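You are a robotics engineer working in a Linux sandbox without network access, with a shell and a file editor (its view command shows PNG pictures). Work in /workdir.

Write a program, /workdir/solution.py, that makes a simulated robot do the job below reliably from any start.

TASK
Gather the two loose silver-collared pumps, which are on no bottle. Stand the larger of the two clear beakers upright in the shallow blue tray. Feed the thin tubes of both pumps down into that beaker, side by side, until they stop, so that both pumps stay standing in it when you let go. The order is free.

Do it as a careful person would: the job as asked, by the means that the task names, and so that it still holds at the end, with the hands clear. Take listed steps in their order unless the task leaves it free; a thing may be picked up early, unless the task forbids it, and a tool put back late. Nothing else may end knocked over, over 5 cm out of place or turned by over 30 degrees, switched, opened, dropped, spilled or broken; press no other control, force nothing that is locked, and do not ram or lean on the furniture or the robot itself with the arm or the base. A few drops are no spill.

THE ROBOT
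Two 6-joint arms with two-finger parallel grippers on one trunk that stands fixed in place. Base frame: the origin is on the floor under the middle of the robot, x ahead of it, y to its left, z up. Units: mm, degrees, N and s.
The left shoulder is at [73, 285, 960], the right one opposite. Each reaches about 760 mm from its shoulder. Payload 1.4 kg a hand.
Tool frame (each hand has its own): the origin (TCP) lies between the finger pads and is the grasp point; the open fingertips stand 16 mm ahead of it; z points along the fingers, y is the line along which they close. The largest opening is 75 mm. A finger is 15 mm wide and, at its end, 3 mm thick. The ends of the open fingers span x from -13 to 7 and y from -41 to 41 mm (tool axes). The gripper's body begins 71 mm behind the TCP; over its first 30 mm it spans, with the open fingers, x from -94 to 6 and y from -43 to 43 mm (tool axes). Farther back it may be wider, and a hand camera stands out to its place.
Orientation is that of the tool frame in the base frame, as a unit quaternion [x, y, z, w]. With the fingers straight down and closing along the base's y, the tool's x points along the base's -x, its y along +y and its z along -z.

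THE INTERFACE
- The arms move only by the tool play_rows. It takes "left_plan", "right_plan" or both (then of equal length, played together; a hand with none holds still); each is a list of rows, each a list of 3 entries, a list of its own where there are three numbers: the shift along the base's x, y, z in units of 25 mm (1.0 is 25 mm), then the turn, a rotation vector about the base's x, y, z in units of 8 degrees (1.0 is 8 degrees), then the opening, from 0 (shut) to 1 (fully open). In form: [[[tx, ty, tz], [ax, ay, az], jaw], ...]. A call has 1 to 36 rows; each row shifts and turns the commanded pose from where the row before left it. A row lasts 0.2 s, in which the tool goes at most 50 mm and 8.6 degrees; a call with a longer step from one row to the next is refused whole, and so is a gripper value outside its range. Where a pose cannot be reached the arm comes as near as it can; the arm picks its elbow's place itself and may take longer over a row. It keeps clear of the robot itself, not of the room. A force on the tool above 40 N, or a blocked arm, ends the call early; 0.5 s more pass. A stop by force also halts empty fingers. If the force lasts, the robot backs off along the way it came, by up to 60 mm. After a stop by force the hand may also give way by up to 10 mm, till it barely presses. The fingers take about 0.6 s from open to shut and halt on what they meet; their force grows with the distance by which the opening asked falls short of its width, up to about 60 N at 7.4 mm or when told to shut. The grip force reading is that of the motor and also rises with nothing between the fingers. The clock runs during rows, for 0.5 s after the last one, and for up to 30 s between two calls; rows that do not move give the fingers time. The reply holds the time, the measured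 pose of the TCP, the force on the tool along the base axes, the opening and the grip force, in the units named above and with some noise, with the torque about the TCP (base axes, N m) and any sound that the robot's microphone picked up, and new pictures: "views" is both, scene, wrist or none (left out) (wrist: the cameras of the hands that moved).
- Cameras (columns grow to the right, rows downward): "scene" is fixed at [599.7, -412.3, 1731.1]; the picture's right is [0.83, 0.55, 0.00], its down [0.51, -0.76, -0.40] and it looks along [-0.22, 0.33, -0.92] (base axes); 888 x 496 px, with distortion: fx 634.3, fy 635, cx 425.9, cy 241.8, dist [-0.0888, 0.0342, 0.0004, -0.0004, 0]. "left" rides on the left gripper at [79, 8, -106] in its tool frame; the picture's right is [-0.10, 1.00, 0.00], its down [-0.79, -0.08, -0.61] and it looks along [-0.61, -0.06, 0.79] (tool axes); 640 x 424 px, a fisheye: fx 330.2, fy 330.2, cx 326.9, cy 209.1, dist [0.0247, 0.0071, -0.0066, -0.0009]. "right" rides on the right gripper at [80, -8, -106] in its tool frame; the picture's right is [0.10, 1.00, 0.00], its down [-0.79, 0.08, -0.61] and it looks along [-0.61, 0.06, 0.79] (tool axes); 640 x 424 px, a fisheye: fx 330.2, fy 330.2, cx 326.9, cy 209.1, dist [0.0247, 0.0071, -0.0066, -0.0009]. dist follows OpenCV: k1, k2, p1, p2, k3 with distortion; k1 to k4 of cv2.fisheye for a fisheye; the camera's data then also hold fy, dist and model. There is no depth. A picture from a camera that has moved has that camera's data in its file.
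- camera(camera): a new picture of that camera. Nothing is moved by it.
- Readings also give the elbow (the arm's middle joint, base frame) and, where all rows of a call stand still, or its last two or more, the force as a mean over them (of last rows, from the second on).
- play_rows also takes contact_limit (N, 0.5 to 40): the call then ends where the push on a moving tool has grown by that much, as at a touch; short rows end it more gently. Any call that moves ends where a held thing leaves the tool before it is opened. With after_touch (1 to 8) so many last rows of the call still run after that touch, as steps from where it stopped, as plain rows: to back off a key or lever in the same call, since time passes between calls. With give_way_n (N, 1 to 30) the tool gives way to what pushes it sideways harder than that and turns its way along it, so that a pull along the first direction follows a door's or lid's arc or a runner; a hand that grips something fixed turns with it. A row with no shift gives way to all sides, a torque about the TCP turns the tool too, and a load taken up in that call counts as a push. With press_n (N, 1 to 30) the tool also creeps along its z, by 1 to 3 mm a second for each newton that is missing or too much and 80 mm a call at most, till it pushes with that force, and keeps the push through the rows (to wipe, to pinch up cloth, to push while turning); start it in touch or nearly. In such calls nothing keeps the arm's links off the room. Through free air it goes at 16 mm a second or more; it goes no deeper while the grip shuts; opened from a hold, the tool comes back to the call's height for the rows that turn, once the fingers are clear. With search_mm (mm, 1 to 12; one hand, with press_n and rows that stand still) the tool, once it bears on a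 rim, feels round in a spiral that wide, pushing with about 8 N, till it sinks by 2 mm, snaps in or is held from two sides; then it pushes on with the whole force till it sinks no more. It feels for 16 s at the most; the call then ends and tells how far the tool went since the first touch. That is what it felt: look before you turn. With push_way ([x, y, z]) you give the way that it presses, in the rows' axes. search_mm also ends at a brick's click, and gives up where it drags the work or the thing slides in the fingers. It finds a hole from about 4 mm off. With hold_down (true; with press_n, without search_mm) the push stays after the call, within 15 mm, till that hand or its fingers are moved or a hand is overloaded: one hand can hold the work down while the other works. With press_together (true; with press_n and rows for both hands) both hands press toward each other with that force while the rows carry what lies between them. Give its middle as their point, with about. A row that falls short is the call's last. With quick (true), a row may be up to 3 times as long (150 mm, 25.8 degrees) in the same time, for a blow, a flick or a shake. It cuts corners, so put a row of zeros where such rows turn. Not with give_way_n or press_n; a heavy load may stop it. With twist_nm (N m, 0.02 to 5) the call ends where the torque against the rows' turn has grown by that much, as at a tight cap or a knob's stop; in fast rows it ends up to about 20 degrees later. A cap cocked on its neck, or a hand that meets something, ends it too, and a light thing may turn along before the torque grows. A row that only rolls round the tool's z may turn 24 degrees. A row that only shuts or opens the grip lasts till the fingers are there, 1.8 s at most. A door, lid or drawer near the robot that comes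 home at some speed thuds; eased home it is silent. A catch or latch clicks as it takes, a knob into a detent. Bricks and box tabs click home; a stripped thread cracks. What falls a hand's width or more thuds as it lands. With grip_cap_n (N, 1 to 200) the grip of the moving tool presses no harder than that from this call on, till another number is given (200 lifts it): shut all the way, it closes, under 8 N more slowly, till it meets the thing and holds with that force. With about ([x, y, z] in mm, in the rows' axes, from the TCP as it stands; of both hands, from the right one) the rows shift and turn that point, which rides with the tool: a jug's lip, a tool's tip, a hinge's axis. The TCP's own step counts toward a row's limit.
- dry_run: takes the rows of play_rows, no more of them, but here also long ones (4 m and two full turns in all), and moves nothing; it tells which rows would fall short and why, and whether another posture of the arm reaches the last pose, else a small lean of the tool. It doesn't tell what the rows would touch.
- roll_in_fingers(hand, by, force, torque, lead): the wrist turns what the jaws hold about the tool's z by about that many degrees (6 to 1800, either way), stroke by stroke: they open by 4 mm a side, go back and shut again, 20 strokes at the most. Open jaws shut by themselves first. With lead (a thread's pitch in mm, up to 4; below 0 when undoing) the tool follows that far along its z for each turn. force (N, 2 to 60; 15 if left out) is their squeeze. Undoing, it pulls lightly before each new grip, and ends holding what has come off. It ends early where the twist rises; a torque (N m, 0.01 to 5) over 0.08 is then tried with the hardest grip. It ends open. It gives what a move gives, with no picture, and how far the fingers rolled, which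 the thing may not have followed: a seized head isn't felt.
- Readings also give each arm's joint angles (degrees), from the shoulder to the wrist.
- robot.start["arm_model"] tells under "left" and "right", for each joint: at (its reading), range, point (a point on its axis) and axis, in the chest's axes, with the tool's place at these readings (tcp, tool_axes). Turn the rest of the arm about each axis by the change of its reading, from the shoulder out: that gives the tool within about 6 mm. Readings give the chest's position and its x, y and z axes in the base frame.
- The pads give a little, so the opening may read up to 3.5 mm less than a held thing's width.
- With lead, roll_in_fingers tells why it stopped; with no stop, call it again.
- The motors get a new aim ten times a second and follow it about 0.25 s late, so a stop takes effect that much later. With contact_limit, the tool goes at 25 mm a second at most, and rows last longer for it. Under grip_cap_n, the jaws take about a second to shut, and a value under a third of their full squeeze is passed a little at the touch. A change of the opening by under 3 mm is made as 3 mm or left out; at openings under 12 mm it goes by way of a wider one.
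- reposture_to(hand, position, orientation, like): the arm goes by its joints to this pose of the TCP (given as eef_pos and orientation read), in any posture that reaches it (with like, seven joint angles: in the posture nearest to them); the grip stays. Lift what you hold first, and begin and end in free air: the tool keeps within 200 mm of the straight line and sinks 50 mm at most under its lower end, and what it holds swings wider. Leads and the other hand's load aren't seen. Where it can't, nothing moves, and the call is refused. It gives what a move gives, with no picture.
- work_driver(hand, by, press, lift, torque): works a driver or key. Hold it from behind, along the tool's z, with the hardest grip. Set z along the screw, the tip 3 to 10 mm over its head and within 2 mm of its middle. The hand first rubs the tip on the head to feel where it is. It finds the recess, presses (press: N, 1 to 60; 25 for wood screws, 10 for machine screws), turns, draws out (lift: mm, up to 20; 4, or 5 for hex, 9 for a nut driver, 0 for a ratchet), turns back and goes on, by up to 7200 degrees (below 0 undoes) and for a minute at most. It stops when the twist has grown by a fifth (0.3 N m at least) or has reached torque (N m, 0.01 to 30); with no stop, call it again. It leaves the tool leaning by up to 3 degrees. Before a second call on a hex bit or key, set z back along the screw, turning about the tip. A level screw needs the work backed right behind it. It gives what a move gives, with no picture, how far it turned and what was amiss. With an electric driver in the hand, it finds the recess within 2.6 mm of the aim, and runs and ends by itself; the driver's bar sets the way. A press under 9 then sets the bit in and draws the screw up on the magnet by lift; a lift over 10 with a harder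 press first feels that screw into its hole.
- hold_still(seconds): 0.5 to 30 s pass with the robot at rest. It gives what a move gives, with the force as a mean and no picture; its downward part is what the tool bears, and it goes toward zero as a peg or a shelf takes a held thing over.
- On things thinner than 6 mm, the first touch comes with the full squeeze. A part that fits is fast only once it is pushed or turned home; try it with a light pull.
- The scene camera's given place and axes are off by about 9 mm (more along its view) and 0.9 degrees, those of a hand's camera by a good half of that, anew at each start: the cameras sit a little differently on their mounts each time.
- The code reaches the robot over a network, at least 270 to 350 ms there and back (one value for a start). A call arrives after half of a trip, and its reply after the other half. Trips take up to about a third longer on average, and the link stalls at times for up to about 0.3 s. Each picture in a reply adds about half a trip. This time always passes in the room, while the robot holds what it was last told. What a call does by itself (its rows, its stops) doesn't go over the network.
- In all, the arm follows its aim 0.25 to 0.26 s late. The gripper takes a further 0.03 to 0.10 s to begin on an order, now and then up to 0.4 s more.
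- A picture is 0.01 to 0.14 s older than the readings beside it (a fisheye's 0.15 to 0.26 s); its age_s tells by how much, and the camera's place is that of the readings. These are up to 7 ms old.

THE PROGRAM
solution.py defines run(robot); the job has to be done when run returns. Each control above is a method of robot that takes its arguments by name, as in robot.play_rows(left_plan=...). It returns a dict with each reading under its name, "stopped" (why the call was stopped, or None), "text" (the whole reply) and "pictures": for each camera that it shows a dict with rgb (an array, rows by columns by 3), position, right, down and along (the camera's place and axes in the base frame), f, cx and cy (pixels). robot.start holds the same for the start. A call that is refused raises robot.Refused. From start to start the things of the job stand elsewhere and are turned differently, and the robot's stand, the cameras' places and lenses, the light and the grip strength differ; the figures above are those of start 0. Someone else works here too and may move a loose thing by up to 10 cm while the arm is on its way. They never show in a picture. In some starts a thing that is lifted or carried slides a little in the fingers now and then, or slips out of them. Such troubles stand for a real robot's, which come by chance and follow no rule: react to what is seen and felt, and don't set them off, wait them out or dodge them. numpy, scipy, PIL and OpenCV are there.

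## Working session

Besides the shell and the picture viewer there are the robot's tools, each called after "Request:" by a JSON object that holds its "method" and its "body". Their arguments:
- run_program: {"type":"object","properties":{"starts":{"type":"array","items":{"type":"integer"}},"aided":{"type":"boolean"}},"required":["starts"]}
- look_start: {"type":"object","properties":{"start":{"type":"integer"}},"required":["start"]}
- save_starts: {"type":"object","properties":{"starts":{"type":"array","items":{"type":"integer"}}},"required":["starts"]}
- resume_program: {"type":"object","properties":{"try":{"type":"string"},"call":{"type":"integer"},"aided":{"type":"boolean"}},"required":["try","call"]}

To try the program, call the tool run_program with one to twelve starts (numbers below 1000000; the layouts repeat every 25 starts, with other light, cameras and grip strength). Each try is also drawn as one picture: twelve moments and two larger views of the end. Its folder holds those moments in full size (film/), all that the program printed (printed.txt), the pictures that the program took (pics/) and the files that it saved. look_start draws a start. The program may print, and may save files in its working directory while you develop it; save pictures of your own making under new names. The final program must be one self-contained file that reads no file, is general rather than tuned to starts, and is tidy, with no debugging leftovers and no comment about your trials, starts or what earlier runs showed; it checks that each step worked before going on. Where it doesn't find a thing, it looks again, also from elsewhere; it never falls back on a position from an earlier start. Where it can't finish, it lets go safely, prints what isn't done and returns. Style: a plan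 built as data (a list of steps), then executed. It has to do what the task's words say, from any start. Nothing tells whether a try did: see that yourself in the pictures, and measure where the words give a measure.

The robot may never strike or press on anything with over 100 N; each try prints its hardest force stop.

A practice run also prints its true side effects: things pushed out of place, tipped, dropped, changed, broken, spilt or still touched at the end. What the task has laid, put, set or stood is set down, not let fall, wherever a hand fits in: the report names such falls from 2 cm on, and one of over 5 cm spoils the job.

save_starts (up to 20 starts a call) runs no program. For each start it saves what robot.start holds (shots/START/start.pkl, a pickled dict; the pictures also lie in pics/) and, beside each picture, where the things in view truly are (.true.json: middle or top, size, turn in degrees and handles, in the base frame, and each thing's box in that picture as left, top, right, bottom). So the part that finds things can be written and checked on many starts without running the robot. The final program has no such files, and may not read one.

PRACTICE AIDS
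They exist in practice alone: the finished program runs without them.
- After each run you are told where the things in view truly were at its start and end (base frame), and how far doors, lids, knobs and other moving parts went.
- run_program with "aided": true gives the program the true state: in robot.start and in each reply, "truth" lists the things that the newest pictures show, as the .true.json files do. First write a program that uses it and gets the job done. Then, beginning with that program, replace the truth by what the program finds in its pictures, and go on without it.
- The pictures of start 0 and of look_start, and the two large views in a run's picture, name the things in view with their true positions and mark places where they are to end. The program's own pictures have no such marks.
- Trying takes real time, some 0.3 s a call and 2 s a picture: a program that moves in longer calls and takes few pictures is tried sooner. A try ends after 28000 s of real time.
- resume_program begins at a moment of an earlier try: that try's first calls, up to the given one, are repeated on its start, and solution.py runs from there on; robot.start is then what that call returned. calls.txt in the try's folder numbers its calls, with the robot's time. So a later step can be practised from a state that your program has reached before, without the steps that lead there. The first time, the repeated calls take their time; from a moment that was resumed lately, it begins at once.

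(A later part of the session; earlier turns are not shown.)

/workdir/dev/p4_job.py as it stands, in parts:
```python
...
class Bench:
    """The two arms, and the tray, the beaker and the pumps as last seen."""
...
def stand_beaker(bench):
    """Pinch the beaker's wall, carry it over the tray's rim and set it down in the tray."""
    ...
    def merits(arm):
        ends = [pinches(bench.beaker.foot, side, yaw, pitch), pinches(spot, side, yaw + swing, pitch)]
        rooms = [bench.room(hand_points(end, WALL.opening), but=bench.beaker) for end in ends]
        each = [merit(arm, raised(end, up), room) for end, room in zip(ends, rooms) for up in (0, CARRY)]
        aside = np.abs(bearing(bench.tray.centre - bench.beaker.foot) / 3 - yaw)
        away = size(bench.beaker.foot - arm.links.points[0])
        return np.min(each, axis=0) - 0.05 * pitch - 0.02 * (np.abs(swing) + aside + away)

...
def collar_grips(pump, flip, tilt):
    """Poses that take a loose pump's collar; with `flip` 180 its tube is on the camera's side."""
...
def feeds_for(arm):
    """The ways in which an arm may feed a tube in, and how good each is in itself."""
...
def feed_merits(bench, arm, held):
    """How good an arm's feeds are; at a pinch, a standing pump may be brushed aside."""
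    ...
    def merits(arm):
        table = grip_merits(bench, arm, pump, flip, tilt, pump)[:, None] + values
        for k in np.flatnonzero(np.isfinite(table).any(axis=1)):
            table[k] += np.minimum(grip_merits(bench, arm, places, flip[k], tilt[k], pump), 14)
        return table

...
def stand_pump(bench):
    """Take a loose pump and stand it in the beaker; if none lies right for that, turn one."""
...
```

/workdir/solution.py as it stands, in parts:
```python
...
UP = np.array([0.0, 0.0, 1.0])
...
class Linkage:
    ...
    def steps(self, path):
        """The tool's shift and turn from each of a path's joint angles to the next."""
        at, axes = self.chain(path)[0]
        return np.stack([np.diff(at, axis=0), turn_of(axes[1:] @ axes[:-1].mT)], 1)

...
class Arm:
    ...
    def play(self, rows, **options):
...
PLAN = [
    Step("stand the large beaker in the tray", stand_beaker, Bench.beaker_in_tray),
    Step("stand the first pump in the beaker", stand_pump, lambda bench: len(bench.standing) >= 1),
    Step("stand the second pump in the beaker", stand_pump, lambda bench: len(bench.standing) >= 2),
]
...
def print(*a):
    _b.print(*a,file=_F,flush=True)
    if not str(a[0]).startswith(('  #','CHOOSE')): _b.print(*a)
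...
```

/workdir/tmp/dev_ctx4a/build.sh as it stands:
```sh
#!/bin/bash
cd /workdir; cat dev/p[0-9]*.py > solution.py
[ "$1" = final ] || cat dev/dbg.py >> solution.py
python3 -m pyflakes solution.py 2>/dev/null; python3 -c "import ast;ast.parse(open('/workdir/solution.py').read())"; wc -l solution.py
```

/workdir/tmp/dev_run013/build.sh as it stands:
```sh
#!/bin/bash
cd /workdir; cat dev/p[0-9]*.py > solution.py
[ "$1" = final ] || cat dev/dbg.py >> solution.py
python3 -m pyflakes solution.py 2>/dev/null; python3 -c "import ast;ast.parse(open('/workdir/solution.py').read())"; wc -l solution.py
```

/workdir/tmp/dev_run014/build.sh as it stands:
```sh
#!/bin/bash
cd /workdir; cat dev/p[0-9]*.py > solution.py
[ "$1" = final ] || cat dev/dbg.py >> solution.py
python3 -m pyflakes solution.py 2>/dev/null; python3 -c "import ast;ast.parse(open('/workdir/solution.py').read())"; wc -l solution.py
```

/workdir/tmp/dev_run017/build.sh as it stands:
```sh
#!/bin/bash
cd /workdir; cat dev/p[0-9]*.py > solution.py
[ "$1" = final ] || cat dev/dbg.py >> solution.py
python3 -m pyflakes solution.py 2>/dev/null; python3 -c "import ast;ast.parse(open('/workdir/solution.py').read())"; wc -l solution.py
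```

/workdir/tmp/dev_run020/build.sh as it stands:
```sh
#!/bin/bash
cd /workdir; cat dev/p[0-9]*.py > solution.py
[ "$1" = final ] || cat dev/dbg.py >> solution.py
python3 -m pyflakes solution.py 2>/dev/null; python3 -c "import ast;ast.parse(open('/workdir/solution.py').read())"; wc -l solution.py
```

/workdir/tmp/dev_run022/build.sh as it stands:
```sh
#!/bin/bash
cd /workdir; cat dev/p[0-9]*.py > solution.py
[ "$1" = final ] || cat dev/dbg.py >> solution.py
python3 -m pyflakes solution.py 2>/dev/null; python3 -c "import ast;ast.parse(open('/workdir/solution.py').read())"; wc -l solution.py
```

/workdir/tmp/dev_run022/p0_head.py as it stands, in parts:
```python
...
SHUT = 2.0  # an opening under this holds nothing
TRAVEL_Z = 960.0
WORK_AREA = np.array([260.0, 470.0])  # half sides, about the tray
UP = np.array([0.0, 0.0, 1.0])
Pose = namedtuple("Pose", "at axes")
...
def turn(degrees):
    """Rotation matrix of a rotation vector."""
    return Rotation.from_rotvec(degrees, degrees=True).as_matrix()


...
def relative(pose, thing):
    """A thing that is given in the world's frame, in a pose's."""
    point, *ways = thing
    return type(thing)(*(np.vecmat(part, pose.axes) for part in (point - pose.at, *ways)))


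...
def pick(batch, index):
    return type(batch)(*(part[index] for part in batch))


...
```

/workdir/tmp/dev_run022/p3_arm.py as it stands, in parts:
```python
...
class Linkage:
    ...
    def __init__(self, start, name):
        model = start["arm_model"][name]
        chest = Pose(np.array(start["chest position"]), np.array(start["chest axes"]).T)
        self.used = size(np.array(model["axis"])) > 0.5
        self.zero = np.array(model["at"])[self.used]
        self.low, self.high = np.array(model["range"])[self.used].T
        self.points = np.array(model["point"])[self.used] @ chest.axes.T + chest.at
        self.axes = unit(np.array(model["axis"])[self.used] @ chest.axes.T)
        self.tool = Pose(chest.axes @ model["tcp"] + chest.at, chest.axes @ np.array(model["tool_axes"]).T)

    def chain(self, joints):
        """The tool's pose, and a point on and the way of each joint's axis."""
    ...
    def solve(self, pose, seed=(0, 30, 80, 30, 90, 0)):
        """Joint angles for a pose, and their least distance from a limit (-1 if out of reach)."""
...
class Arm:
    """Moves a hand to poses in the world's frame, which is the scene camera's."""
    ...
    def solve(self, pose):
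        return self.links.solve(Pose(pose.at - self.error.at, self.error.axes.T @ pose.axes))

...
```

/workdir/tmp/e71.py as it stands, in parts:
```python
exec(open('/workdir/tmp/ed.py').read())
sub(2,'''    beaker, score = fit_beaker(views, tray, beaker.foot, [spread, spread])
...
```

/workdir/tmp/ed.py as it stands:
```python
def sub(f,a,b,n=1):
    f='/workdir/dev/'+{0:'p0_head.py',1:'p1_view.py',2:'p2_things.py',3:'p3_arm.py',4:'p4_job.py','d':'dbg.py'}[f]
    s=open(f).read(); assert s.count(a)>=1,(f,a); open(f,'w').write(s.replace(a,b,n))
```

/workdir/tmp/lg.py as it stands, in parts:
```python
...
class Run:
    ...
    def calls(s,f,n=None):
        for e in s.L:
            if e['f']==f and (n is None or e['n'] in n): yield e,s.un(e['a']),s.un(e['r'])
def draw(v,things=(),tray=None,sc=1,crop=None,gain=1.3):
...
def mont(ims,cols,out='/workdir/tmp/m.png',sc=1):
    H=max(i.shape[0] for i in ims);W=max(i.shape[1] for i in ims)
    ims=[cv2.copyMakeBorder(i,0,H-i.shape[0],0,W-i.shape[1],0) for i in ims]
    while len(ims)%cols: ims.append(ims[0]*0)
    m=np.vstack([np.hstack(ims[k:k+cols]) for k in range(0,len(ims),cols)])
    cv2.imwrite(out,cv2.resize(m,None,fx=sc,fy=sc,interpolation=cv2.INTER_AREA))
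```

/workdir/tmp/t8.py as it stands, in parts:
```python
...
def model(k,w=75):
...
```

```bash
cd /workdir; python3 - <<'E'
import pickle,numpy as np
M=pickle.load(open('runs/022_start71/log.pkl','rb'))[2]
m=[m for m in M if m['n']==33][0]
plan=[[(s/25).round(4).tolist(),(r/8).round(4).tolist(),0.4] for s,r in m['rows']]
open('solution.py','w').write('''PLAN=%r
def run(robot):
    def show(r): print([l for l in r["text"].splitlines() if l.startswith(("right_eef","right_ft","right_wrist","right_joint","stop")) or ":" not in l or "short" in l])
    print(robot.dry_run(right_plan=PLAN)["text"][:700])
    show(robot.play_rows(right_plan=PLAN,views="both"))
    show(robot.hold_still(seconds=2))
'''%plan)
E
```

```text
(no output)
```

Request:
{"method": "resume_program", "body": {"try": "022_start71", "call": 32}}

```text
start 71: the program ran to its end; ended at 93 s after 3 calls; force stops 0; side effects: none; picture: runs/023_start71/film.png
truly, at the start (base frame, mm): large beaker middle [504.0, -239.0, 824.0], turned -93.0 degrees; pump tray top [430.0, 27.0, 784.0], turned 177.0 degrees; spare treatment pump middle [418.0, -150.0, 793.0], turned -90.0 degrees; beaker top [504.0, -239.0, 784.0], turned -93.0 degrees; spare treatment pump middle [353.0, 160.0, 793.0], turned 90.0 degrees; pump tray middle [430.0, 27.0, 791.0], turned 177.0 degrees; second spare pump head middle [425.0, 160.0, 793.0], slid to -0.0 (shut 0.0, open 5.0); first spare pump head middle [345.0, -150.0, 793.0], slid to -0.0 (shut 0.0, open 5.0); round bottle middle [617.0, 111.0, 799.0], turned 2.0 degrees; round bottle middle [655.0, 111.0, 799.0], turned 2.0 degrees; round bottle middle [658.0, -34.0, 799.0], turned 103.0 degrees
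truly, at the end (base frame, mm): large beaker middle [431.0, 29.0, 828.0], turned -97.0 degrees; pump tray top [430.0, 27.0, 784.0], turned 177.0 degrees; spare treatment pump middle [418.0, -150.0, 793.0], turned -90.0 degrees; beaker top [431.0, 29.0, 788.0], turned -97.0 degrees; spare treatment pump middle [353.0, 160.0, 793.0], turned 90.0 degrees; pump tray middle [430.0, 27.0, 791.0], turned 177.0 degrees; second spare pump head middle [425.0, 160.0, 793.0], slid to -0.0 (shut 0.0, open 5.0); round bottle middle [617.0, 111.0, 799.0], turned 2.0 degrees; round bottle middle [655.0, 111.0, 799.0], turned 2.0 degrees; first spare pump head middle [345.0, -150.0, 793.0], slid to -0.0 (shut 0.0, open 5.0); round bottle middle [658.0, -34.0, 799.0], turned 103.0 degrees; round bottle middle [693.0, 112.0, 799.0], turned 1.0 degrees; treatment pump middle [668.0, -31.0, 799.0], turned 103.0 degrees; round bottle middle [730.0, 114.0, 799.0], turned -179.0 degrees; overcap middle [737.0, -15.0, 799.0], turned 103.0 degrees; overcap middle [603.0, 435.0, 914.0], turned -78.0 degrees
truly, parts that move: second spare pump head slides from 0 (shut) to 5 (open) mm: -0 at the start, -0 to -0 on the way, -0 at the end; first spare pump head slides from 0 (shut) to 5 (open) mm: -0 at the start, -0 to -0 on the way, -0 at the end; clear square bottle pump head slides from 0 (shut) to 5 (open) mm: -0 at the start, -0 to -0 on the way, -0 at the end; clear lotion sample bottle pump head slides from 0 (shut) to 5 (open) mm: -0 at the start, -0 to -0 on the way, -0 at the end
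every row is in reach
['right_eef_pos: [427.1, 97.3, 983.0]', 'right_ft_force: [-10.1, -10.2, -9.0]', 'right_wrist_torque: [0.78, -0.79, 0.0]', 'right_joint angles: [45.7, 53.6, 0.0, 27.3, 71.0, 89.4, 17.0]']
['right_eef_pos: [424.5, 94.8, 974.2]', 'right_ft_force: [-12.2, -12.5, -11.0]', 'right_wrist_torque: [0.75, -0.77, -0.03]', 'right_joint angles: [45.7, 53.9, 0.0, 28.3, 71.4, 89.4, 17.0]']
```

```bash
cd /workdir; dev/build.sh >/dev/null; ls runs/023_start71/pics | head; python3 - <<'E'
import cv2,glob,numpy as np
f=sorted(glob.glob('/workdir/runs/023_start71/pics/*.png')); print(f)
s=cv2.imread([x for x in f if 'scene' in x][-1]); r=cv2.imread([x for x in f if 'right' in x][-1])
a=cv2.resize(np.clip(s[0:330,200:660]*1.6,0,255).astype(np.uint8),None,fx=1.6,fy=1.6)
r=cv2.resize(r,None,fx=a.shape[0]/r.shape[0]*.7,fy=a.shape[0]/r.shape[0]*.7); r=cv2.copyMakeBorder(r,0,a.shape[0]-r.shape[0],0,0,0)
cv2.imwrite('/workdir/tmp/m.png',np.hstack([a,r]))
E
```

```text
048_right.json
048_right.png
048_scene.json
048_scene.png
['/workdir/runs/023_start71/pics/048_right.png', '/workdir/runs/023_start71/pics/048_scene.png']
```

View /workdir/tmp/m.png

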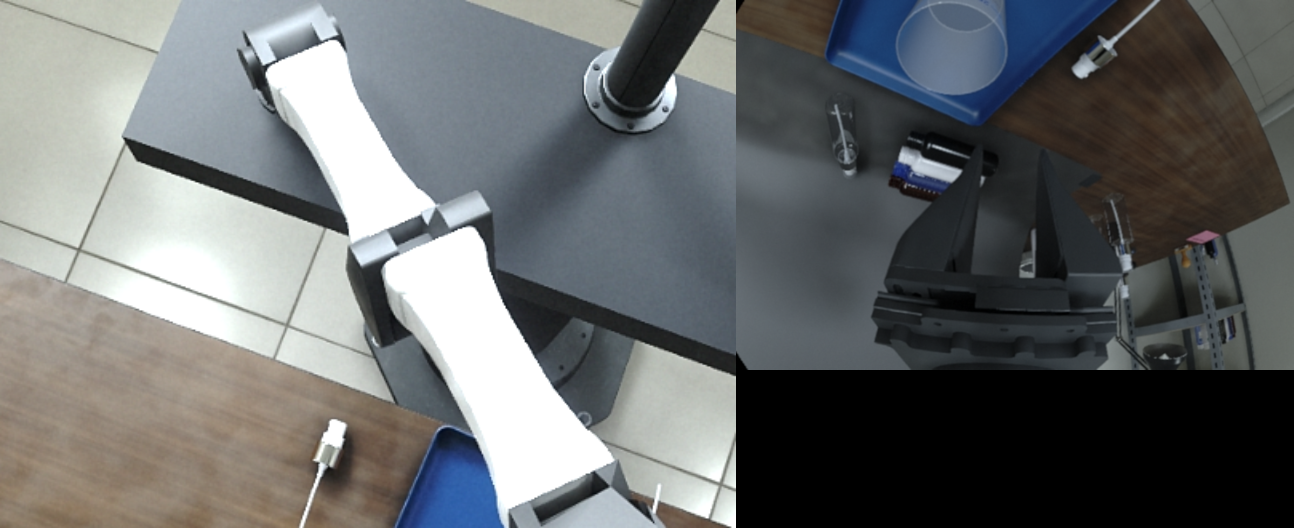

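```bash
cd /workdir; cat > tmp/t67.py <<'E'
exec(open('tmp/lg.py').read())
class Rb: pass
out=[]
for d in sorted(glob.glob('runs/01[1-3789]_*')+glob.glob('runs/02[012]*')):
    try: _,_,M,st=pickle.load(open(d+'/log.pkl','rb'))
    except Exception: continue
    rb=Rb(); rb.start=st; A={n:Arm(rb,n).links for n in('left','right')}
    for m in M:
        if not m['rows'].any() or m['stop']: continue
        L=A[m['h']]; q=m['q0']+m['lag']; at,ax=L.chain(q)[0]
        for r in m['rows']: at=at+r[0]; ax=turn(r[1])@ax
        q,mg=L.solve(Pose(at,ax),m['q1']); dq=m['q1']-q
        out.append((d[5:],m['n'],m['h'][0],m['q1'],dq,np.array(m['F'])))
pickle.dump(out,open('tmp/t67.pkl','wb'))
s=[o for o in out if o[3][3]>68 and abs(o[3][5])<27]
print(len(out),len(s))
for o in sorted(s,key=lambda o:-o[3][3])[:34]: print(o[0],o[1],o[2],o[3].round(),'dq234',o[4][1:4],'F',o[5].round())
t,p,ax=L.chain(np.array([45.7,53.9,28.3,71.4,89.4,17])); T=Pose(*t)
print('joint points in tool frame',((p-T.at)@T.axes).round()); print((ax@T.axes).round(2))
E
python3 tmp/t67.py
```

```text
6140 548
019_start6 25 r [38. 59. 22. 83. 91.  6.] dq234 [ 1.2 -2.2  2. ] F [6. 5. 1.]
021_start55 31 r [38. 51. 33. 83. 90. 11.] dq234 [ 1.  -2.4  1.3] F [-4. -4. -2.]
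018_start45 253 l [13. 27. 57. 83. 87. 15.] dq234 [ 1.3 -0.8  0.1] F [ 4. -0.  1.]
021_start60 77 r [19. 37. 61. 83. 89. 20.] dq234 [-0.6  0.6  0.1] F [-6. -2. -2.]
018_start45 222 l [13. 27. 57. 83. 87. 15.] dq234 [ 0.9 -0.  -0.3] F [ 5. -3.  2.]
013_start22 78 r [26. 40. 55. 83. 89. 26.] dq234 [-1.2  1.5 -0.6] F [-5. -3. -1.]
021_start54 34 l [17. 40. 54. 83. 90. 17.] dq234 [-1.3  1.7 -0.8] F [-4.  3. -2.]
017_start42 33 l [19. 34. 66. 82. 89. 20.] dq234 [-1.1  1.2 -0.8] F [-4.  2. -1.]
021_start58 78 r [21. 36. 61. 82. 89. 18.] dq234 [-1.2  1.4 -0.6] F [-5. -2. -1.]
018_start45 193 l [ 13.  25.  61.  82.  97. -25.] dq234 [ 0.1 -0.7 -0.1] F [ 1. -0.  0.]
018_start45 275 l [13. 26. 58. 82. 87. 15.] dq234 [ 0.7  0.5 -0.4] F [ 3. -2.  3.]
018_start6 34 l [17. 40. 54. 82. 86. 18.] dq234 [-1.5  1.7 -1. ] F [-7.  2. -3.]
012_start22 89 r [26. 39. 56. 82. 89. 26.] dq234 [-1.5  2.1 -1. ] F [-6. -3. -2.]
018_start45 198 r [11. 24. 60. 82. 84. 14.] dq234 [ 0.6  0.5 -0.1] F [4. 1. 1.]
018_start45 229 r [11. 25. 59. 82. 84. 14.] dq234 [ 0.9 -0.1 -0. ] F [5. 1. 3.]
018_start45 264 l [13. 26. 58. 82. 87. 15.] dq234 [ 0.6  0.8 -0.6] F [ 5. -2.  2.]
018_start45 242 l [13. 27. 58. 82. 87. 15.] dq234 [ 0.8  0.6 -0.7] F [ 5. -2.  3.]
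013_start28 41 l [23. 48. 41. 82. 93. 22.] dq234 [-1.4  1.9 -0.9] F [-6.  3. -2.]
012_start24 81 r [12. 42. 51. 82. 88. 14.] dq234 [-1.5  2.  -1.2] F [-7. -3. -3.]
020_start56 81 r [20. 37. 60. 82. 93. 18.] dq234 [-1.2  1.6 -0.6] F [-6. -2. -2.]
012_start24 36 l [23. 47. 42. 82. 93. 22.] dq234 [-1.6  2.2 -1.2] F [-7.  4. -2.]
018_start6 78 r [20. 38. 60. 82. 92. 17.] dq234 [-1.3  1.6 -0.7] F [-5. -2. -2.]
018_start45 277 l [ 13.  24.  63.  82.  98. -25.] dq234 [-0.   0.1  0.2] F [ 4. -1.  2.]
018_start45 200 r [ 10.  22.  62.  82.  95. -26.] dq234 [ 0.  -0.2  0.4] F [5. 2. 3.]
022_start72 34 l [13. 40. 58. 82. 93.  9.] dq234 [-0.8  1.1 -0.5] F [-6.  2. -1.]
020_start49 81 r [12. 41. 52. 82. 88. 15.] dq234 [-1.2  1.3 -0.8] F [-10.  -3.  -3.]
019_start6 79 r [20. 38. 60. 82. 92. 17.] dq234 [-1.3  2.  -1. ] F [-9. -4. -3.]
011_start13 33 l [12. 37. 59. 82. 88. 11.] dq234 [-1.4  2.  -0.9] F [-7.  2. -2.]
018_start45 231 r [ 10.  22.  63.  82.  95. -26.] dq234 [-0.3  0.5  0. ] F [7. 2. 4.]
018_start19 35 l [22. 51. 34. 82. 93. 22.] dq234 [-1.5  2.  -0.9] F [-5.  3. -1.]
013_start28 87 r [13. 40. 52. 82. 90. 13.] dq234 [-1.6  2.3 -1.2] F [-7. -3. -2.]
022_start67 27 r [37. 49. 38. 82. 95. 22.] dq234 [-0.2  0.7 -0.5] F [-6. -5. -4.]
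012_start6 78 r [20. 37. 60. 82. 92. 17.] dq234 [-1.9  2.8 -1.5] F [-5. -2. -2.]
018_start45 284 r [ 10.  22.  63.  82.  95. -26.] dq234 [-0.2  0.2  0.2] F [-2.  1. -0.]
joint points in tool frame [[ 480. -160. -189.]
 [ 445. -149. -217.]
 [ 197.  -72. -262.]
 [ -44.    1. -240.]
 [ -82.   12. -166.]
 [ -44.    0. -131.]]
[[-0.4  0.1 -0.9]
 [ 0.3  1.   0. ]
 [ 0.3  1.   0. ]
 [ 0.3  1.   0. ]
 [ 1.  -0.3 -0. ]
 [-0.  -0.   1. ]]
```

```bash
cd /workdir; cat > tmp/t68.py <<'E'
exec(open('tmp/lg.py').read())
np.set_printoptions(precision=2)
class Rb: pass
d='runs/022_start71'; _,_,M,st=pickle.load(open(d+'/log.pkl','rb')); rb=Rb(); rb.start=st; L=Arm(rb,'right').links
for q,F,T in (([45.7,53.6,27.3,71,89.4,17],[-10.1,-10.2,-9],[.78,-.79,0]),([45.7,53.9,28.3,71.4,89.4,17],[-12.2,-12.5,-11],[.75,-.77,-.03])):
    t,p,ax=L.chain(np.array(q,float))
    print('tau',np.cross(ax,(t.at-p)/1000)@F+ax@T)
print(p.round(),t.at.round(),'camera',(t.at+t.axes@[80,-8,-106]).round())
out=pickle.load(open('tmp/t67.pkl','rb'))
s=[o for o in out if o[2]=='r' and o[3][0]>42 and o[3][3]>66 and o[3][2]<45]
for o in sorted(s,key=lambda o:-o[3][3])[:16]: print(o[0],o[1],o[3].round(),'dq234',o[4][1:4].round(1),'F',o[5].round(),'cam',(lambda t:(t.at+t.axes@[80,-8,-106]).round())(L.chain(o[3])[0]))
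E
python3 tmp/t68.py
```

```text
tau [ 0.27  3.25  3.59  2.9   0.02 -0.23]
tau [ 0.22  4.36  4.73  3.77  0.07 -0.26]
[[  60. -300.  919.]
 [  74. -286.  960.]
 [ 223. -133. 1115.]
 [ 387.   35. 1208.]
 [ 434.   84. 1159.]
 [ 420.   70. 1110.]] [425.  95. 974.] camera [ 332.   20. 1034.]
017_start40 33 [47. 55. 27. 79. 93. 15.] dq234 [-1.9  2.6 -1.5] F [3. 4. 2.] cam [ 315.    8. 1037.]
020_start48 31 [48. 56. 26. 76. 95. 18.] dq234 [ 0.4 -0.4  0.2] F [1. 0. 0.] cam [ 320.   22. 1027.]
020_start46 34 [46. 52. 32. 75. 90. 17.] dq234 [-0.   1.4 -3.2] F [-8. -8. -6.] cam [ 319.    8. 1037.]
012_start20 27 [48. 50. 35. 74. 89. 21.] dq234 [-0.8 -0.5  0.1] F [2. 2. 1.] cam [ 299.   21. 1043.]
022_start71 32 [46. 55. 36. 73. 89. 17.] dq234 [-1.2  0.7 -0.9] F [-6. -7. -3.] cam [ 320.    8. 1004.]
021_start62 24 [43. 45. 45. 72. 95. 13.] dq234 [-0.9 -1.7  0.7] F [2. 2. 1.] cam [ 327.  -32. 1038.]
022_start71 33 [46. 55. 27. 72. 89. 17.] dq234 [ 1.6 -0.4 -7.2] F [-6. -6. -7.] cam [ 333.   21. 1033.]
017_start45 27 [49. 47. 41. 71. 93. 22.] dq234 [-0.8 -1.   0.3] F [-5. -6. -4.] cam [ 290.   25. 1039.]
018_start45 26 [50. 47. 41. 70. 93. 23.] dq234 [-1.4 -0.1 -0. ] F [-4. -6. -2.] cam [ 289.   26. 1040.]
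019_start45 25 [49. 47. 41. 70. 93. 23.] dq234 [-1.1 -0.2 -0.1] F [-1. -2.  0.] cam [ 291.   27. 1037.]
022_start71 24 [45. 53. 41. 69. 92. 15.] dq234 [-1.2  0.2 -0.6] F [-4. -5. -2.] cam [328.  -1. 994.]
022_start70 24 [50. 45. 44. 68. 92. 22.] dq234 [-2.3  1.4 -1. ] F [-6. -7. -3.] cam [ 289.   25. 1039.]
020_start47 25 [46. 60. 18. 68. 98. 17.] dq234 [-0.2 -0.1  0. ] F [-3. -3. -1.] cam [ 360.   40. 1017.]
020_start48 23 [47. 56. 39. 67. 94. 18.] dq234 [-1.3  0.3 -0.5] F [-4. -4. -1.] cam [324.  23. 983.]
020_start48 30 [48. 54. 39. 67. 95. 18.] dq234 [-2.2  4.1 -2.8] F [-4. -4. -0.] cam [321.  23. 989.]
020_start46 25 [45. 52. 44. 67. 92. 15.] dq234 [-0.  -2.7  1.3] F [-0.  0.  0.] cam [330.  -1. 992.]
```

View /workdir/runs/023_start71/pics/048_scene.png

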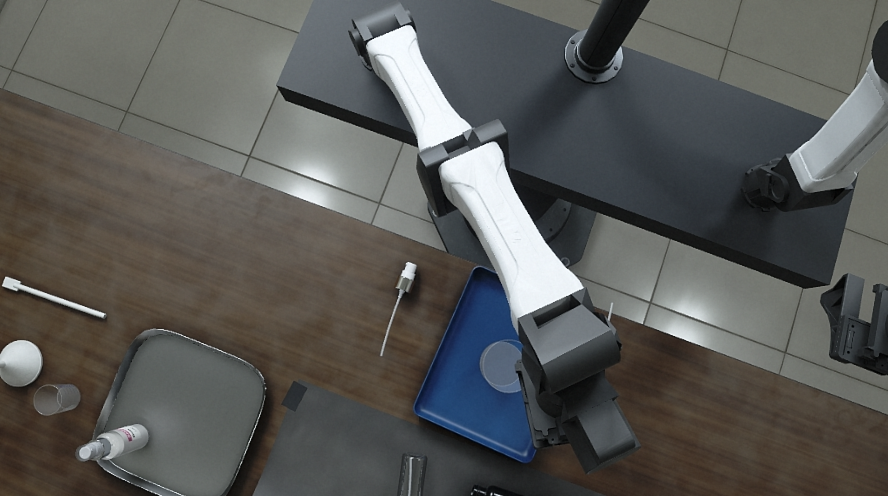

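```bash
cd /workdir; cat dev/p[0-3]*.py > solution.py; cat >> solution.py <<'E'

def run(robot):
    np.set_printoptions(precision=1,suppress=True)
    a=Arm(robot,'right'); a.opening=30
    q=np.array([45.8,56.2,35.5,74.1,89.3,17.2])
    def go(name,to,n=8):
        nonlocal q
        to=np.array(to,float); r=a.play(np.vstack([a.links.steps(np.linspace(q,to,n+1)),np.zeros((3,2,3))])); q=to
        print(name,'cmd',to,'off',a.joints-to,'F',r['right_ft_force'],'T',r['right_wrist_torque'],(r['stopped'] or '')[:40])
        if r['stopped']: q=a.joints
    go('up',[45.8,53.1,27.3,79.2,89.7,17.2])
    go('roll',[45.8,53.1,27.3,79.2,89.7,35])
    go('roll back',[45.8,53.1,27.3,79.2,89.7,17.2])
    go('yaw',[36,53.1,27.3,79.2,89.7,17.2])
    go('yaw back',[45.8,53.1,27.3,79.2,89.7,17.2])
    go('elbow',[45.8,40,50,79.2,89.7,17.2])
    go('pitch less',[45.8,40,50,65,89.7,17.2])
    go('pitch more',[45.8,40,50,82,89.7,17.2])
    go('stretch',[45.8,53.1,27.3,79.2,89.7,17.2])
E
```

```text
(no output)
```

Request:
{"method": "resume_program", "body": {"try": "022_start71", "call": 32}}

```text
start 71: the program ran to its end; ended at 114 s after 9 calls; force stops 2, the hardest at 40 N; side effects: none; picture: runs/024_start71/film.png
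truly, at the start (base frame, mm): large beaker middle [504.0, -239.0, 824.0], turned -93.0 degrees; pump tray top [430.0, 27.0, 784.0], turned 177.0 degrees; spare treatment pump middle [418.0, -150.0, 793.0], turned -90.0 degrees; beaker top [504.0, -239.0, 784.0], turned -93.0 degrees; spare treatment pump middle [353.0, 160.0, 793.0], turned 90.0 degrees; pump tray middle [430.0, 27.0, 791.0], turned 177.0 degrees; second spare pump head middle [425.0, 160.0, 793.0], slid to -0.0 (shut 0.0, open 5.0); first spare pump head middle [345.0, -150.0, 793.0], slid to -0.0 (shut 0.0, open 5.0); round bottle middle [617.0, 111.0, 799.0], turned 2.0 degrees; round bottle middle [655.0, 111.0, 799.0], turned 2.0 degrees; round bottle middle [658.0, -34.0, 799.0], turned 103.0 degrees
truly, at the end (base frame, mm): large beaker middle [431.0, 29.0, 828.0], turned -97.0 degrees; pump tray top [430.0, 27.0, 784.0], turned 177.0 degrees; spare treatment pump middle [418.0, -150.0, 793.0], turned -90.0 degrees; beaker top [431.0, 29.0, 788.0], turned -97.0 degrees; spare treatment pump middle [353.0, 160.0, 793.0], turned 90.0 degrees; pump tray middle [430.0, 27.0, 791.0], turned 177.0 degrees; second spare pump head middle [425.0, 160.0, 793.0], slid to -0.0 (shut 0.0, open 5.0); round bottle middle [617.0, 111.0, 799.0], turned 2.0 degrees; first spare pump head middle [345.0, -150.0, 793.0], slid to -0.0 (shut 0.0, open 5.0); round bottle middle [655.0, 111.0, 799.0], turned 2.0 degrees; round bottle middle [658.0, -34.0, 799.0], turned 103.0 degrees; round bottle middle [693.0, 112.0, 799.0], turned 1.0 degrees; treatment pump middle [668.0, -31.0, 799.0], turned 103.0 degrees; round bottle middle [730.0, 114.0, 799.0], turned -179.0 degrees; overcap middle [737.0, -15.0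, 799.0], turned 103.0 degrees; clear square bottle pump head middle [603.0, 435.0, 916.0], slid to -0.0 (shut 0.0, open 5.0)
truly, parts that move: second spare pump head slides from 0 (shut) to 5 (open) mm: -0 at the start, -0 to -0 on the way, -0 at the end; first spare pump head slides from 0 (shut) to 5 (open) mm: -0 at the start, -0 to -0 on the way, -0 at the end; clear square bottle pump head slides from 0 (shut) to 5 (open) mm: -0 at the start, -0 to -0 on the way, -0 at the end
up cmd [45.8 53.1 27.3 79.2 89.7 17.2] off [-0.2  2.6  0.7 -9.5 -0.4 -0.4] F [-5.5, -5.7, -6.1] T [0.03, -0.03, 0.01] stopped in row 10 (right hand): the forc
roll cmd [45.8 53.1 27.3 79.2 89.7 35. ] off [-0.   0.4  0.2 -9.2  0.2 -2.1] F [4.0, 4.8, 0.9] T [0.06, -0.06, -0.01] stopped in row 9 (right hand): the force
roll back cmd [45.8 53.1 27.3 79.2 89.7 17.2] off [ 0.1 -0.1 -0.3 -6.7  0.   0.3] F [0.6, -0.7, -2.9] T [0.73, -0.65, -0.02] 
yaw cmd [36.  53.1 27.3 79.2 89.7 17.2] off [ 0.1 -1.6  1.5 -7.9 -0.1 -0.3] F [-12.7, -8.6, -10.1] T [0.63, -0.89, -0.02] 
yaw back cmd [45.8 53.1 27.3 79.2 89.7 17.2] off [ 0.  -0.   0.6 -5.5 -0.  -0. ] F [6.3, 4.6, 0.3] T [0.54, -0.51, -0.02] 
elbow cmd [45.8 40.  50.  79.2 89.7 17.2] off [-0.  -0.5  0.2  0.8 -0.2  0. ] F [-6.3, -5.8, -4.0] T [0.07, -0.14, -0.04] 
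pitch less cmd [45.8 40.  50.  65.  89.7 17.2] off [ 0.2 -0.5  0.4  1.4  0.3  0. ] F [1.4, 0.2, -1.0] T [0.01, 0.0, 0.0] 
pitch more cmd [45.8 40.  50.  82.  89.7 17.2] off [ 0.1 -0.6  0.2 -1.5 -0.3 -0.1] F [0.4, -2.0, -2.8] T [0.26, -0.22, -0.04] 
stretch cmd [45.8 53.1 27.3 79.2 89.7 17.2] off [ 0.1 -3.2  3.9 -4.9  0.2 -0. ] F [-7.6, -8.8, -5.9] T [0.43, -0.43, -0.01]
```

```bash
cd /workdir; cat > tmp/e72.py <<'E'
exec(open('/workdir/tmp/ed.py').read())
sub(3,'''        self.low, self.high = np.array(model["range"])[self.used].T
''','''        self.low, self.high = np.array(model["range"], float)[self.used].T
        self.low[2] = max(self.low[2], LEAST_ELBOW)
''')
sub(0,'''TRAVEL_Z = 960.0
''','''LEAST_ELBOW = 30.0  # a straighter arm follows its commands badly
TRAVEL_Z = 960.0
''')
E
python3 tmp/e72.py; dev/build.sh
cat > tmp/t69.py <<'E'
exec(open('tmp/lg.py').read())
class Rb: pass
seen=set(); ds=[]
for d in sorted(glob.glob('runs/02[012]*')):
    n=int(d.split('start')[1])%25
    if n not in seen: seen.add(n); ds.append(d)
_ch=choose
for d in ds[int(sys.argv[1])::2]:
  R=Run(d); rb=Rb(); rb.start=pickle.load(open(R.d+'/log.pkl','rb'))[3]; line=d[5:]
  for LEAST_ELBOW in (0,30):
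    b=Bench(rb); out=[]
    def choose(arms,merits,what):
        r=_ch(arms,merits,what); out.append('%s%.0f'%(r[0].name[0],np.array(merits(r[0]))[tuple(r[1:])])); return r
    L=list(R.calls('find_loose_pumps'))[0]; b.tray=L[1][1]; b.lying=[p if isinstance(p,Pump) else p[0] for p in L[2]]
    b.beaker=list(R.calls('fit_beaker'))[1][2][0]
    def take(*a): raise StopIteration
    def take_pump(bench,arm,pump,flip,tilt): arm.held=relative(collar_grips(pump,flip,tilt),pump); b.lying=[p for p in b.lying if p is not pump]
    def set_down(bench,arm,laid,axes): b.lying.append(laid); out.append('lay')
    def feed_pump(bench,arm):
        m=feed_merits(b,arm,arm.held); f=pick(feeds_for(arm)[0],m.argmax()); out.append('feed(%d,%d)%.0f'%(f.yaw,f.lean,m.max())); b.standing.append(first)
    try: stand_beaker(b)
    except StopIteration: pass
    e,a,r=[x for x in R.calls('fit_standing_pump') if x[2][1]>.5][0]; b.beaker=a[1]; first=r[0]
    try:
        while len(b.standing)<2: stand_pump(b)
    except Setback as s: out.append(str(s))
    line+=' | '+' '.join(out)
  print(line,flush=True)
E
python3 tmp/t69.py 0 > tmp/a0.txt & python3 tmp/t69.py 1 > tmp/a1.txt; wait; sort tmp/a0.txt tmp/a1.txt
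```

```text
1449 solution.py
020_start46 | r9 l37 feed(-75,24)23 r98 lay r39 feed(90,24)22 | r9 l37 feed(-75,24)23 r96 lay r37 feed(75,24)20
020_start47 | r8 l37 feed(-75,24)23 r92 lay r33 feed(60,24)16 | r8 l37 feed(-75,24)23 r89 lay r31 feed(75,24)12
020_start48 | r10 l43 feed(-75,24)23 r98 lay r39 feed(90,24)22 | r10 l43 feed(-75,24)23 r96 lay r37 feed(75,24)20
020_start49 | r7 l42 feed(-75,24)23 r93 lay r37 feed(30,14)19 | r7 l42 feed(-75,24)23 r93 lay r37 feed(30,14)19
020_start52 | r8 l42 feed(-75,24)23 r86 lay r30 feed(90,24)10 | r7 l42 feed(-75,24)23 r85 lay r29 feed(60,24)10
020_start56 | r9 l43 feed(-75,24)23 r98 lay r39 feed(90,24)22 | r9 l43 feed(-75,24)23 r96 lay r38 feed(90,24)21
021_start50 | r10 l43 feed(-75,24)23 r97 lay r39 feed(90,24)22 | r10 l43 feed(-75,24)23 r97 lay r39 feed(90,24)22
021_start51 | r9 l43 feed(-75,24)23 r96 lay r38 feed(75,24)21 | r8 l43 feed(-75,24)23 r94 lay r36 feed(60,24)19
021_start53 | r7 l42 feed(-75,24)23 r96 lay r40 feed(75,24)21 | r7 l42 feed(-75,24)23 r94 lay r38 feed(75,24)20
021_start54 | r8 l43 feed(-75,24)23 r98 lay r40 feed(75,24)22 | r7 l43 feed(-75,24)23 r97 lay r38 feed(75,24)21
021_start55 | r11 l43 feed(-75,24)23 r98 lay r40 feed(75,24)22 | r11 l43 feed(-75,24)23 r98 lay r40 feed(75,24)22
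021_start58 | r9 l42 feed(-75,24)23 r97 lay r38 feed(75,24)21 | r9 l42 feed(-75,24)23 r96 lay r38 feed(75,24)21
021_start59 | r9 l43 feed(-75,24)23 r94 lay r38 feed(75,24)21 | r9 l43 feed(-75,24)23 r94 lay r38 feed(75,24)21
021_start60 | r9 l43 feed(-75,24)23 r97 lay r39 feed(75,24)22 | r9 l43 feed(-75,24)23 r97 lay r38 feed(75,24)21
021_start61 | r9 l43 feed(-75,24)23 r99 lay r40 feed(90,24)22 | r8 l43 feed(-75,24)23 r99 lay r40 feed(90,24)22
021_start62 | r10 l43 feed(-75,24)23 r98 lay r39 feed(75,24)22 | r10 l43 feed(-75,24)23 r98 lay r39 feed(75,24)22
021_start63 | r9 l43 feed(-75,24)23 r97 lay r38 feed(75,24)21 | r9 l43 feed(-75,24)23 r93 lay r35 feed(60,24)18
022_start57 | r8 l43 feed(-75,24)23 r97 lay r38 feed(75,24)21 | r8 l43 feed(-75,24)23 r96 lay r37 feed(75,24)20
022_start64 | r11 l34 feed(-75,24)23 r91 lay r38 feed(90,24)21 | r11 l34 feed(-75,24)23 r91 lay r38 feed(90,24)21
022_start65 | r10 l43 feed(-75,24)23 r97 lay r39 feed(90,24)22 | r10 l43 feed(-75,24)23 r96 lay r38 feed(75,24)21
022_start66 | r10 l43 feed(-75,24)23 r97 lay r39 feed(90,24)22 | r10 l43 feed(-75,24)23 r96 lay r38 feed(75,24)21
022_start67 | r11 l43 feed(-75,24)23 r98 lay r39 feed(90,24)22 | r11 l43 feed(-75,24)23 r98 lay r39 feed(90,24)22
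022_start68 | r9 l42 feed(-75,24)23 r98 lay r40 feed(75,24)22 | r9 l42 feed(-75,24)23 r96 lay r37 feed(60,24)20
022_start69 | r9 l42 feed(-75,24)23 r98 lay r41 feed(75,24)22 | r8 l42 feed(-75,24)23 r98 lay r41 feed(75,24)22
022_start70 | r10 l43 feed(-75,24)23 r98 lay r39 feed(90,24)22 | r10 l43 feed(-75,24)23 r98 lay r39 feed(90,24)22
```

```bash
cd /workdir; grep -c LEAST_ELBOW solution.py; awk '/CHOOSE feed the tube in right/{f=1} f' runs/022_start67/dbg.txt | cut -c1-120 | head -22; python3 - <<'E'
exec(open('/workdir/tmp/lg.py').read())
ims=[]
R=Run('/workdir/runs/022_start67')
C=[c for c in R.calls('fit_held_pump') if c[1][2] in(16,12)][-2:]
for e,a,r in C:
    for v in a[0]:
        v.open[:]=1; ims.append(draw(v,[],sc=2,crop=(r[0].collar-30*UP,320,320)))
R=Run('/workdir/runs/022_start64')
e,a,r=[c for c in R.calls('fit_held_pump') if c[1][2]==12][-1]
for v in a[0]:
    v.open[:]=1; ims.append(draw(v,[],sc=2,crop=(r[0].collar-30*UP,320,320)))
e,a,r=list(R.calls('fit_standing_pump'))[-1]
for v in a[0]:
    v.open[:]=1; ims.append(draw(v,[],sc=2,crop=(a[1].foot+65*UP,320,320)))
mont(ims,4)
E
```

```text
2
CHOOSE feed the tube in right {'yaw': 90, 'lean': 24} out 90 aside -6 merit 21.9 0.1s
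  #119 carry from 841 at 841 to 940 (0.0s)
  #120 carry from 938 at 1034 to 1045 (0.1s)
  #126 t376 fit_beaker 0.78 foot [440.8   6.7 784. ] (0.9s)
  #126 t376 fit_held_pump 0.97 collar [446.6 -17.5 887.8] brg 101 el -60 bow 6 (0.9s)
  #127 t379 fit_held_pump 0.97 collar [ 446.7   51.9 1038.1] brg -84 el -65 bow 3 (2.0s)
  #134 t396 fit_beaker 0.78 foot [440.9  -5.9 784. ] (0.2s)
  #134 t396 fit_held_pump 0.78 collar [445.2 -20.3 888. ] brg 111 el -70 bow 7 (0.6s)
  #135 t398 fit_held_pump 0.66 collar [446.5  40.3 931.8] brg -94 el -65 bow 6 (0.5s)
  #138 slide right calls 2 miss [-2.8  1.8  2.9] w 26.2
  #142 t415 fit_beaker 0.70 foot [441.   -6.6 784. ] (0.4s)
  #142 t415 fit_held_pump 0.67 collar [444.5 -20.8 888.3] brg 111 el -69 bow 7 (0.9s)
  #143 t417 fit_held_pump 0.55 collar [445.4  19.9 893.5] brg -92 el -61 bow 7 (0.6s)
  #154 t456 fit_beaker 0.68 foot [441.3  -6.9 784. ] (0.4s)
  #154 t456 fit_standing_pump 0.76 collar [444.4  18.4 888.4] brg -87 el -62 bow 4 (1.7s)
  #154 t456 fit_standing_pump 0.76 collar [443.6 -32.7 887.9] brg 98 el -60 bow 4 (1.4s)
  #155 t464 find_loose_pumps none (0.1s)
The job is done.
calls 155 clock 463.7 peak MB 184 cpu 40
```

View /workdir/tmp/m.png

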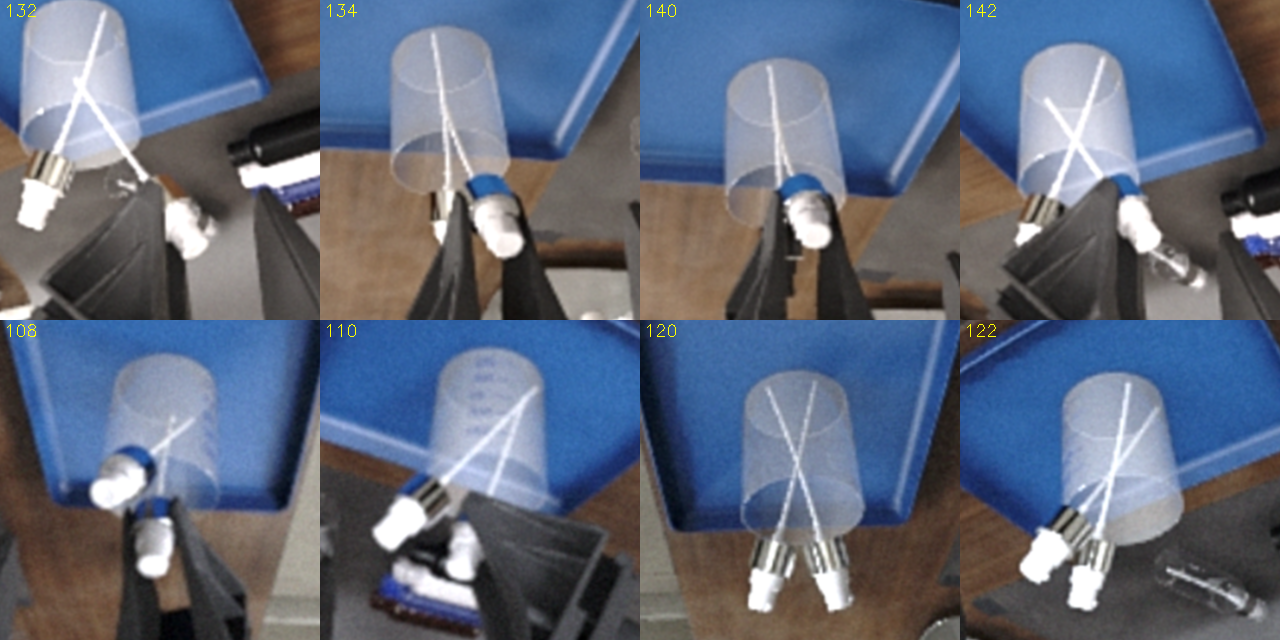

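```bash
cd /workdir; dev/build.sh final; awk 'length>110' solution.py; python3 - <<'E'
import ast,re,collections
src=open('/workdir/solution.py').read(); t=ast.parse(src)
used=collections.Counter([n.id for n in ast.walk(t) if isinstance(n,ast.Name) and isinstance(n.ctx,ast.Load)]+[n.attr for n in ast.walk(t) if isinstance(n,ast.Attribute) and isinstance(n.ctx,ast.Load)])
defs=[n.name for n in ast.walk(t) if isinstance(n,(ast.FunctionDef,ast.ClassDef))]+[n.id for n in ast.walk(t) if isinstance(n,ast.Name) and isinstance(n.ctx,ast.Store)]+[n.attr for n in ast.walk(t) if isinstance(n,ast.Attribute) and isinstance(n.ctx,ast.Store)]+[a.asname or a.name for n in ast.walk(t) if isinstance(n,(ast.Import,ast.ImportFrom)) for a in n.names]
print('unused:',sorted({d for d in defs if not used[d]}))
for f in ast.walk(t):
    if isinstance(f,ast.FunctionDef):
        u={n.id for n in ast.walk(f) if isinstance(n,ast.Name)}
        x=[a.arg for a in f.args.args if a.arg not in u]
        if x: print('unused args',f.name,x)
E
grep -n -i -E "truth|open\(|pickle|debug|trial|earlier run|todo|imwrite|start [0-9]" solution.py; grep -n "print(" solution.py; md5sum solution.py; cp solution.py tmp/final_v1.py
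cat > tmp/verdict.py <<'E'
# last close-ups of final-build tries: python3 tmp/verdict.py NNN
import sys,glob,json,cv2,numpy as np
ims=[]
for d in sorted(glob.glob('/workdir/runs/'+sys.argv[1]+'_*'),key=lambda d:int(d.split('start')[1])):
    f=[x for x in sorted(glob.glob(d+'/pics/*.png')) if 'scene' not in x][-1]
    im=cv2.imread(f)[::-1,::-1]; c=im[40:330,170:470]
    c=cv2.resize(np.clip(c*(115/c.mean()),0,255).astype(np.uint8),(320,310)); cv2.putText(c,d.split('_')[-1],(4,18),0,.6,(0,255,255),2); ims.append(c)
while len(ims)%4: ims.append(ims[0]*0)
cv2.imwrite('/workdir/tmp/m.png',np.vstack([np.hstack(ims[k:k+4]) for k in range(0,len(ims),4)]))
E
```

```text
1328 solution.py
unused: ['_', '__init__', 'run']
1298:        print("Setback:", setback)
1327:            print("Setback:", setback)
1328:    print("Not done: " + "; ".join(step.name for step in undone) if undone else "The job is done.")
b6c5b53c65f8c72196096c0fbb873f29  solution.py
```

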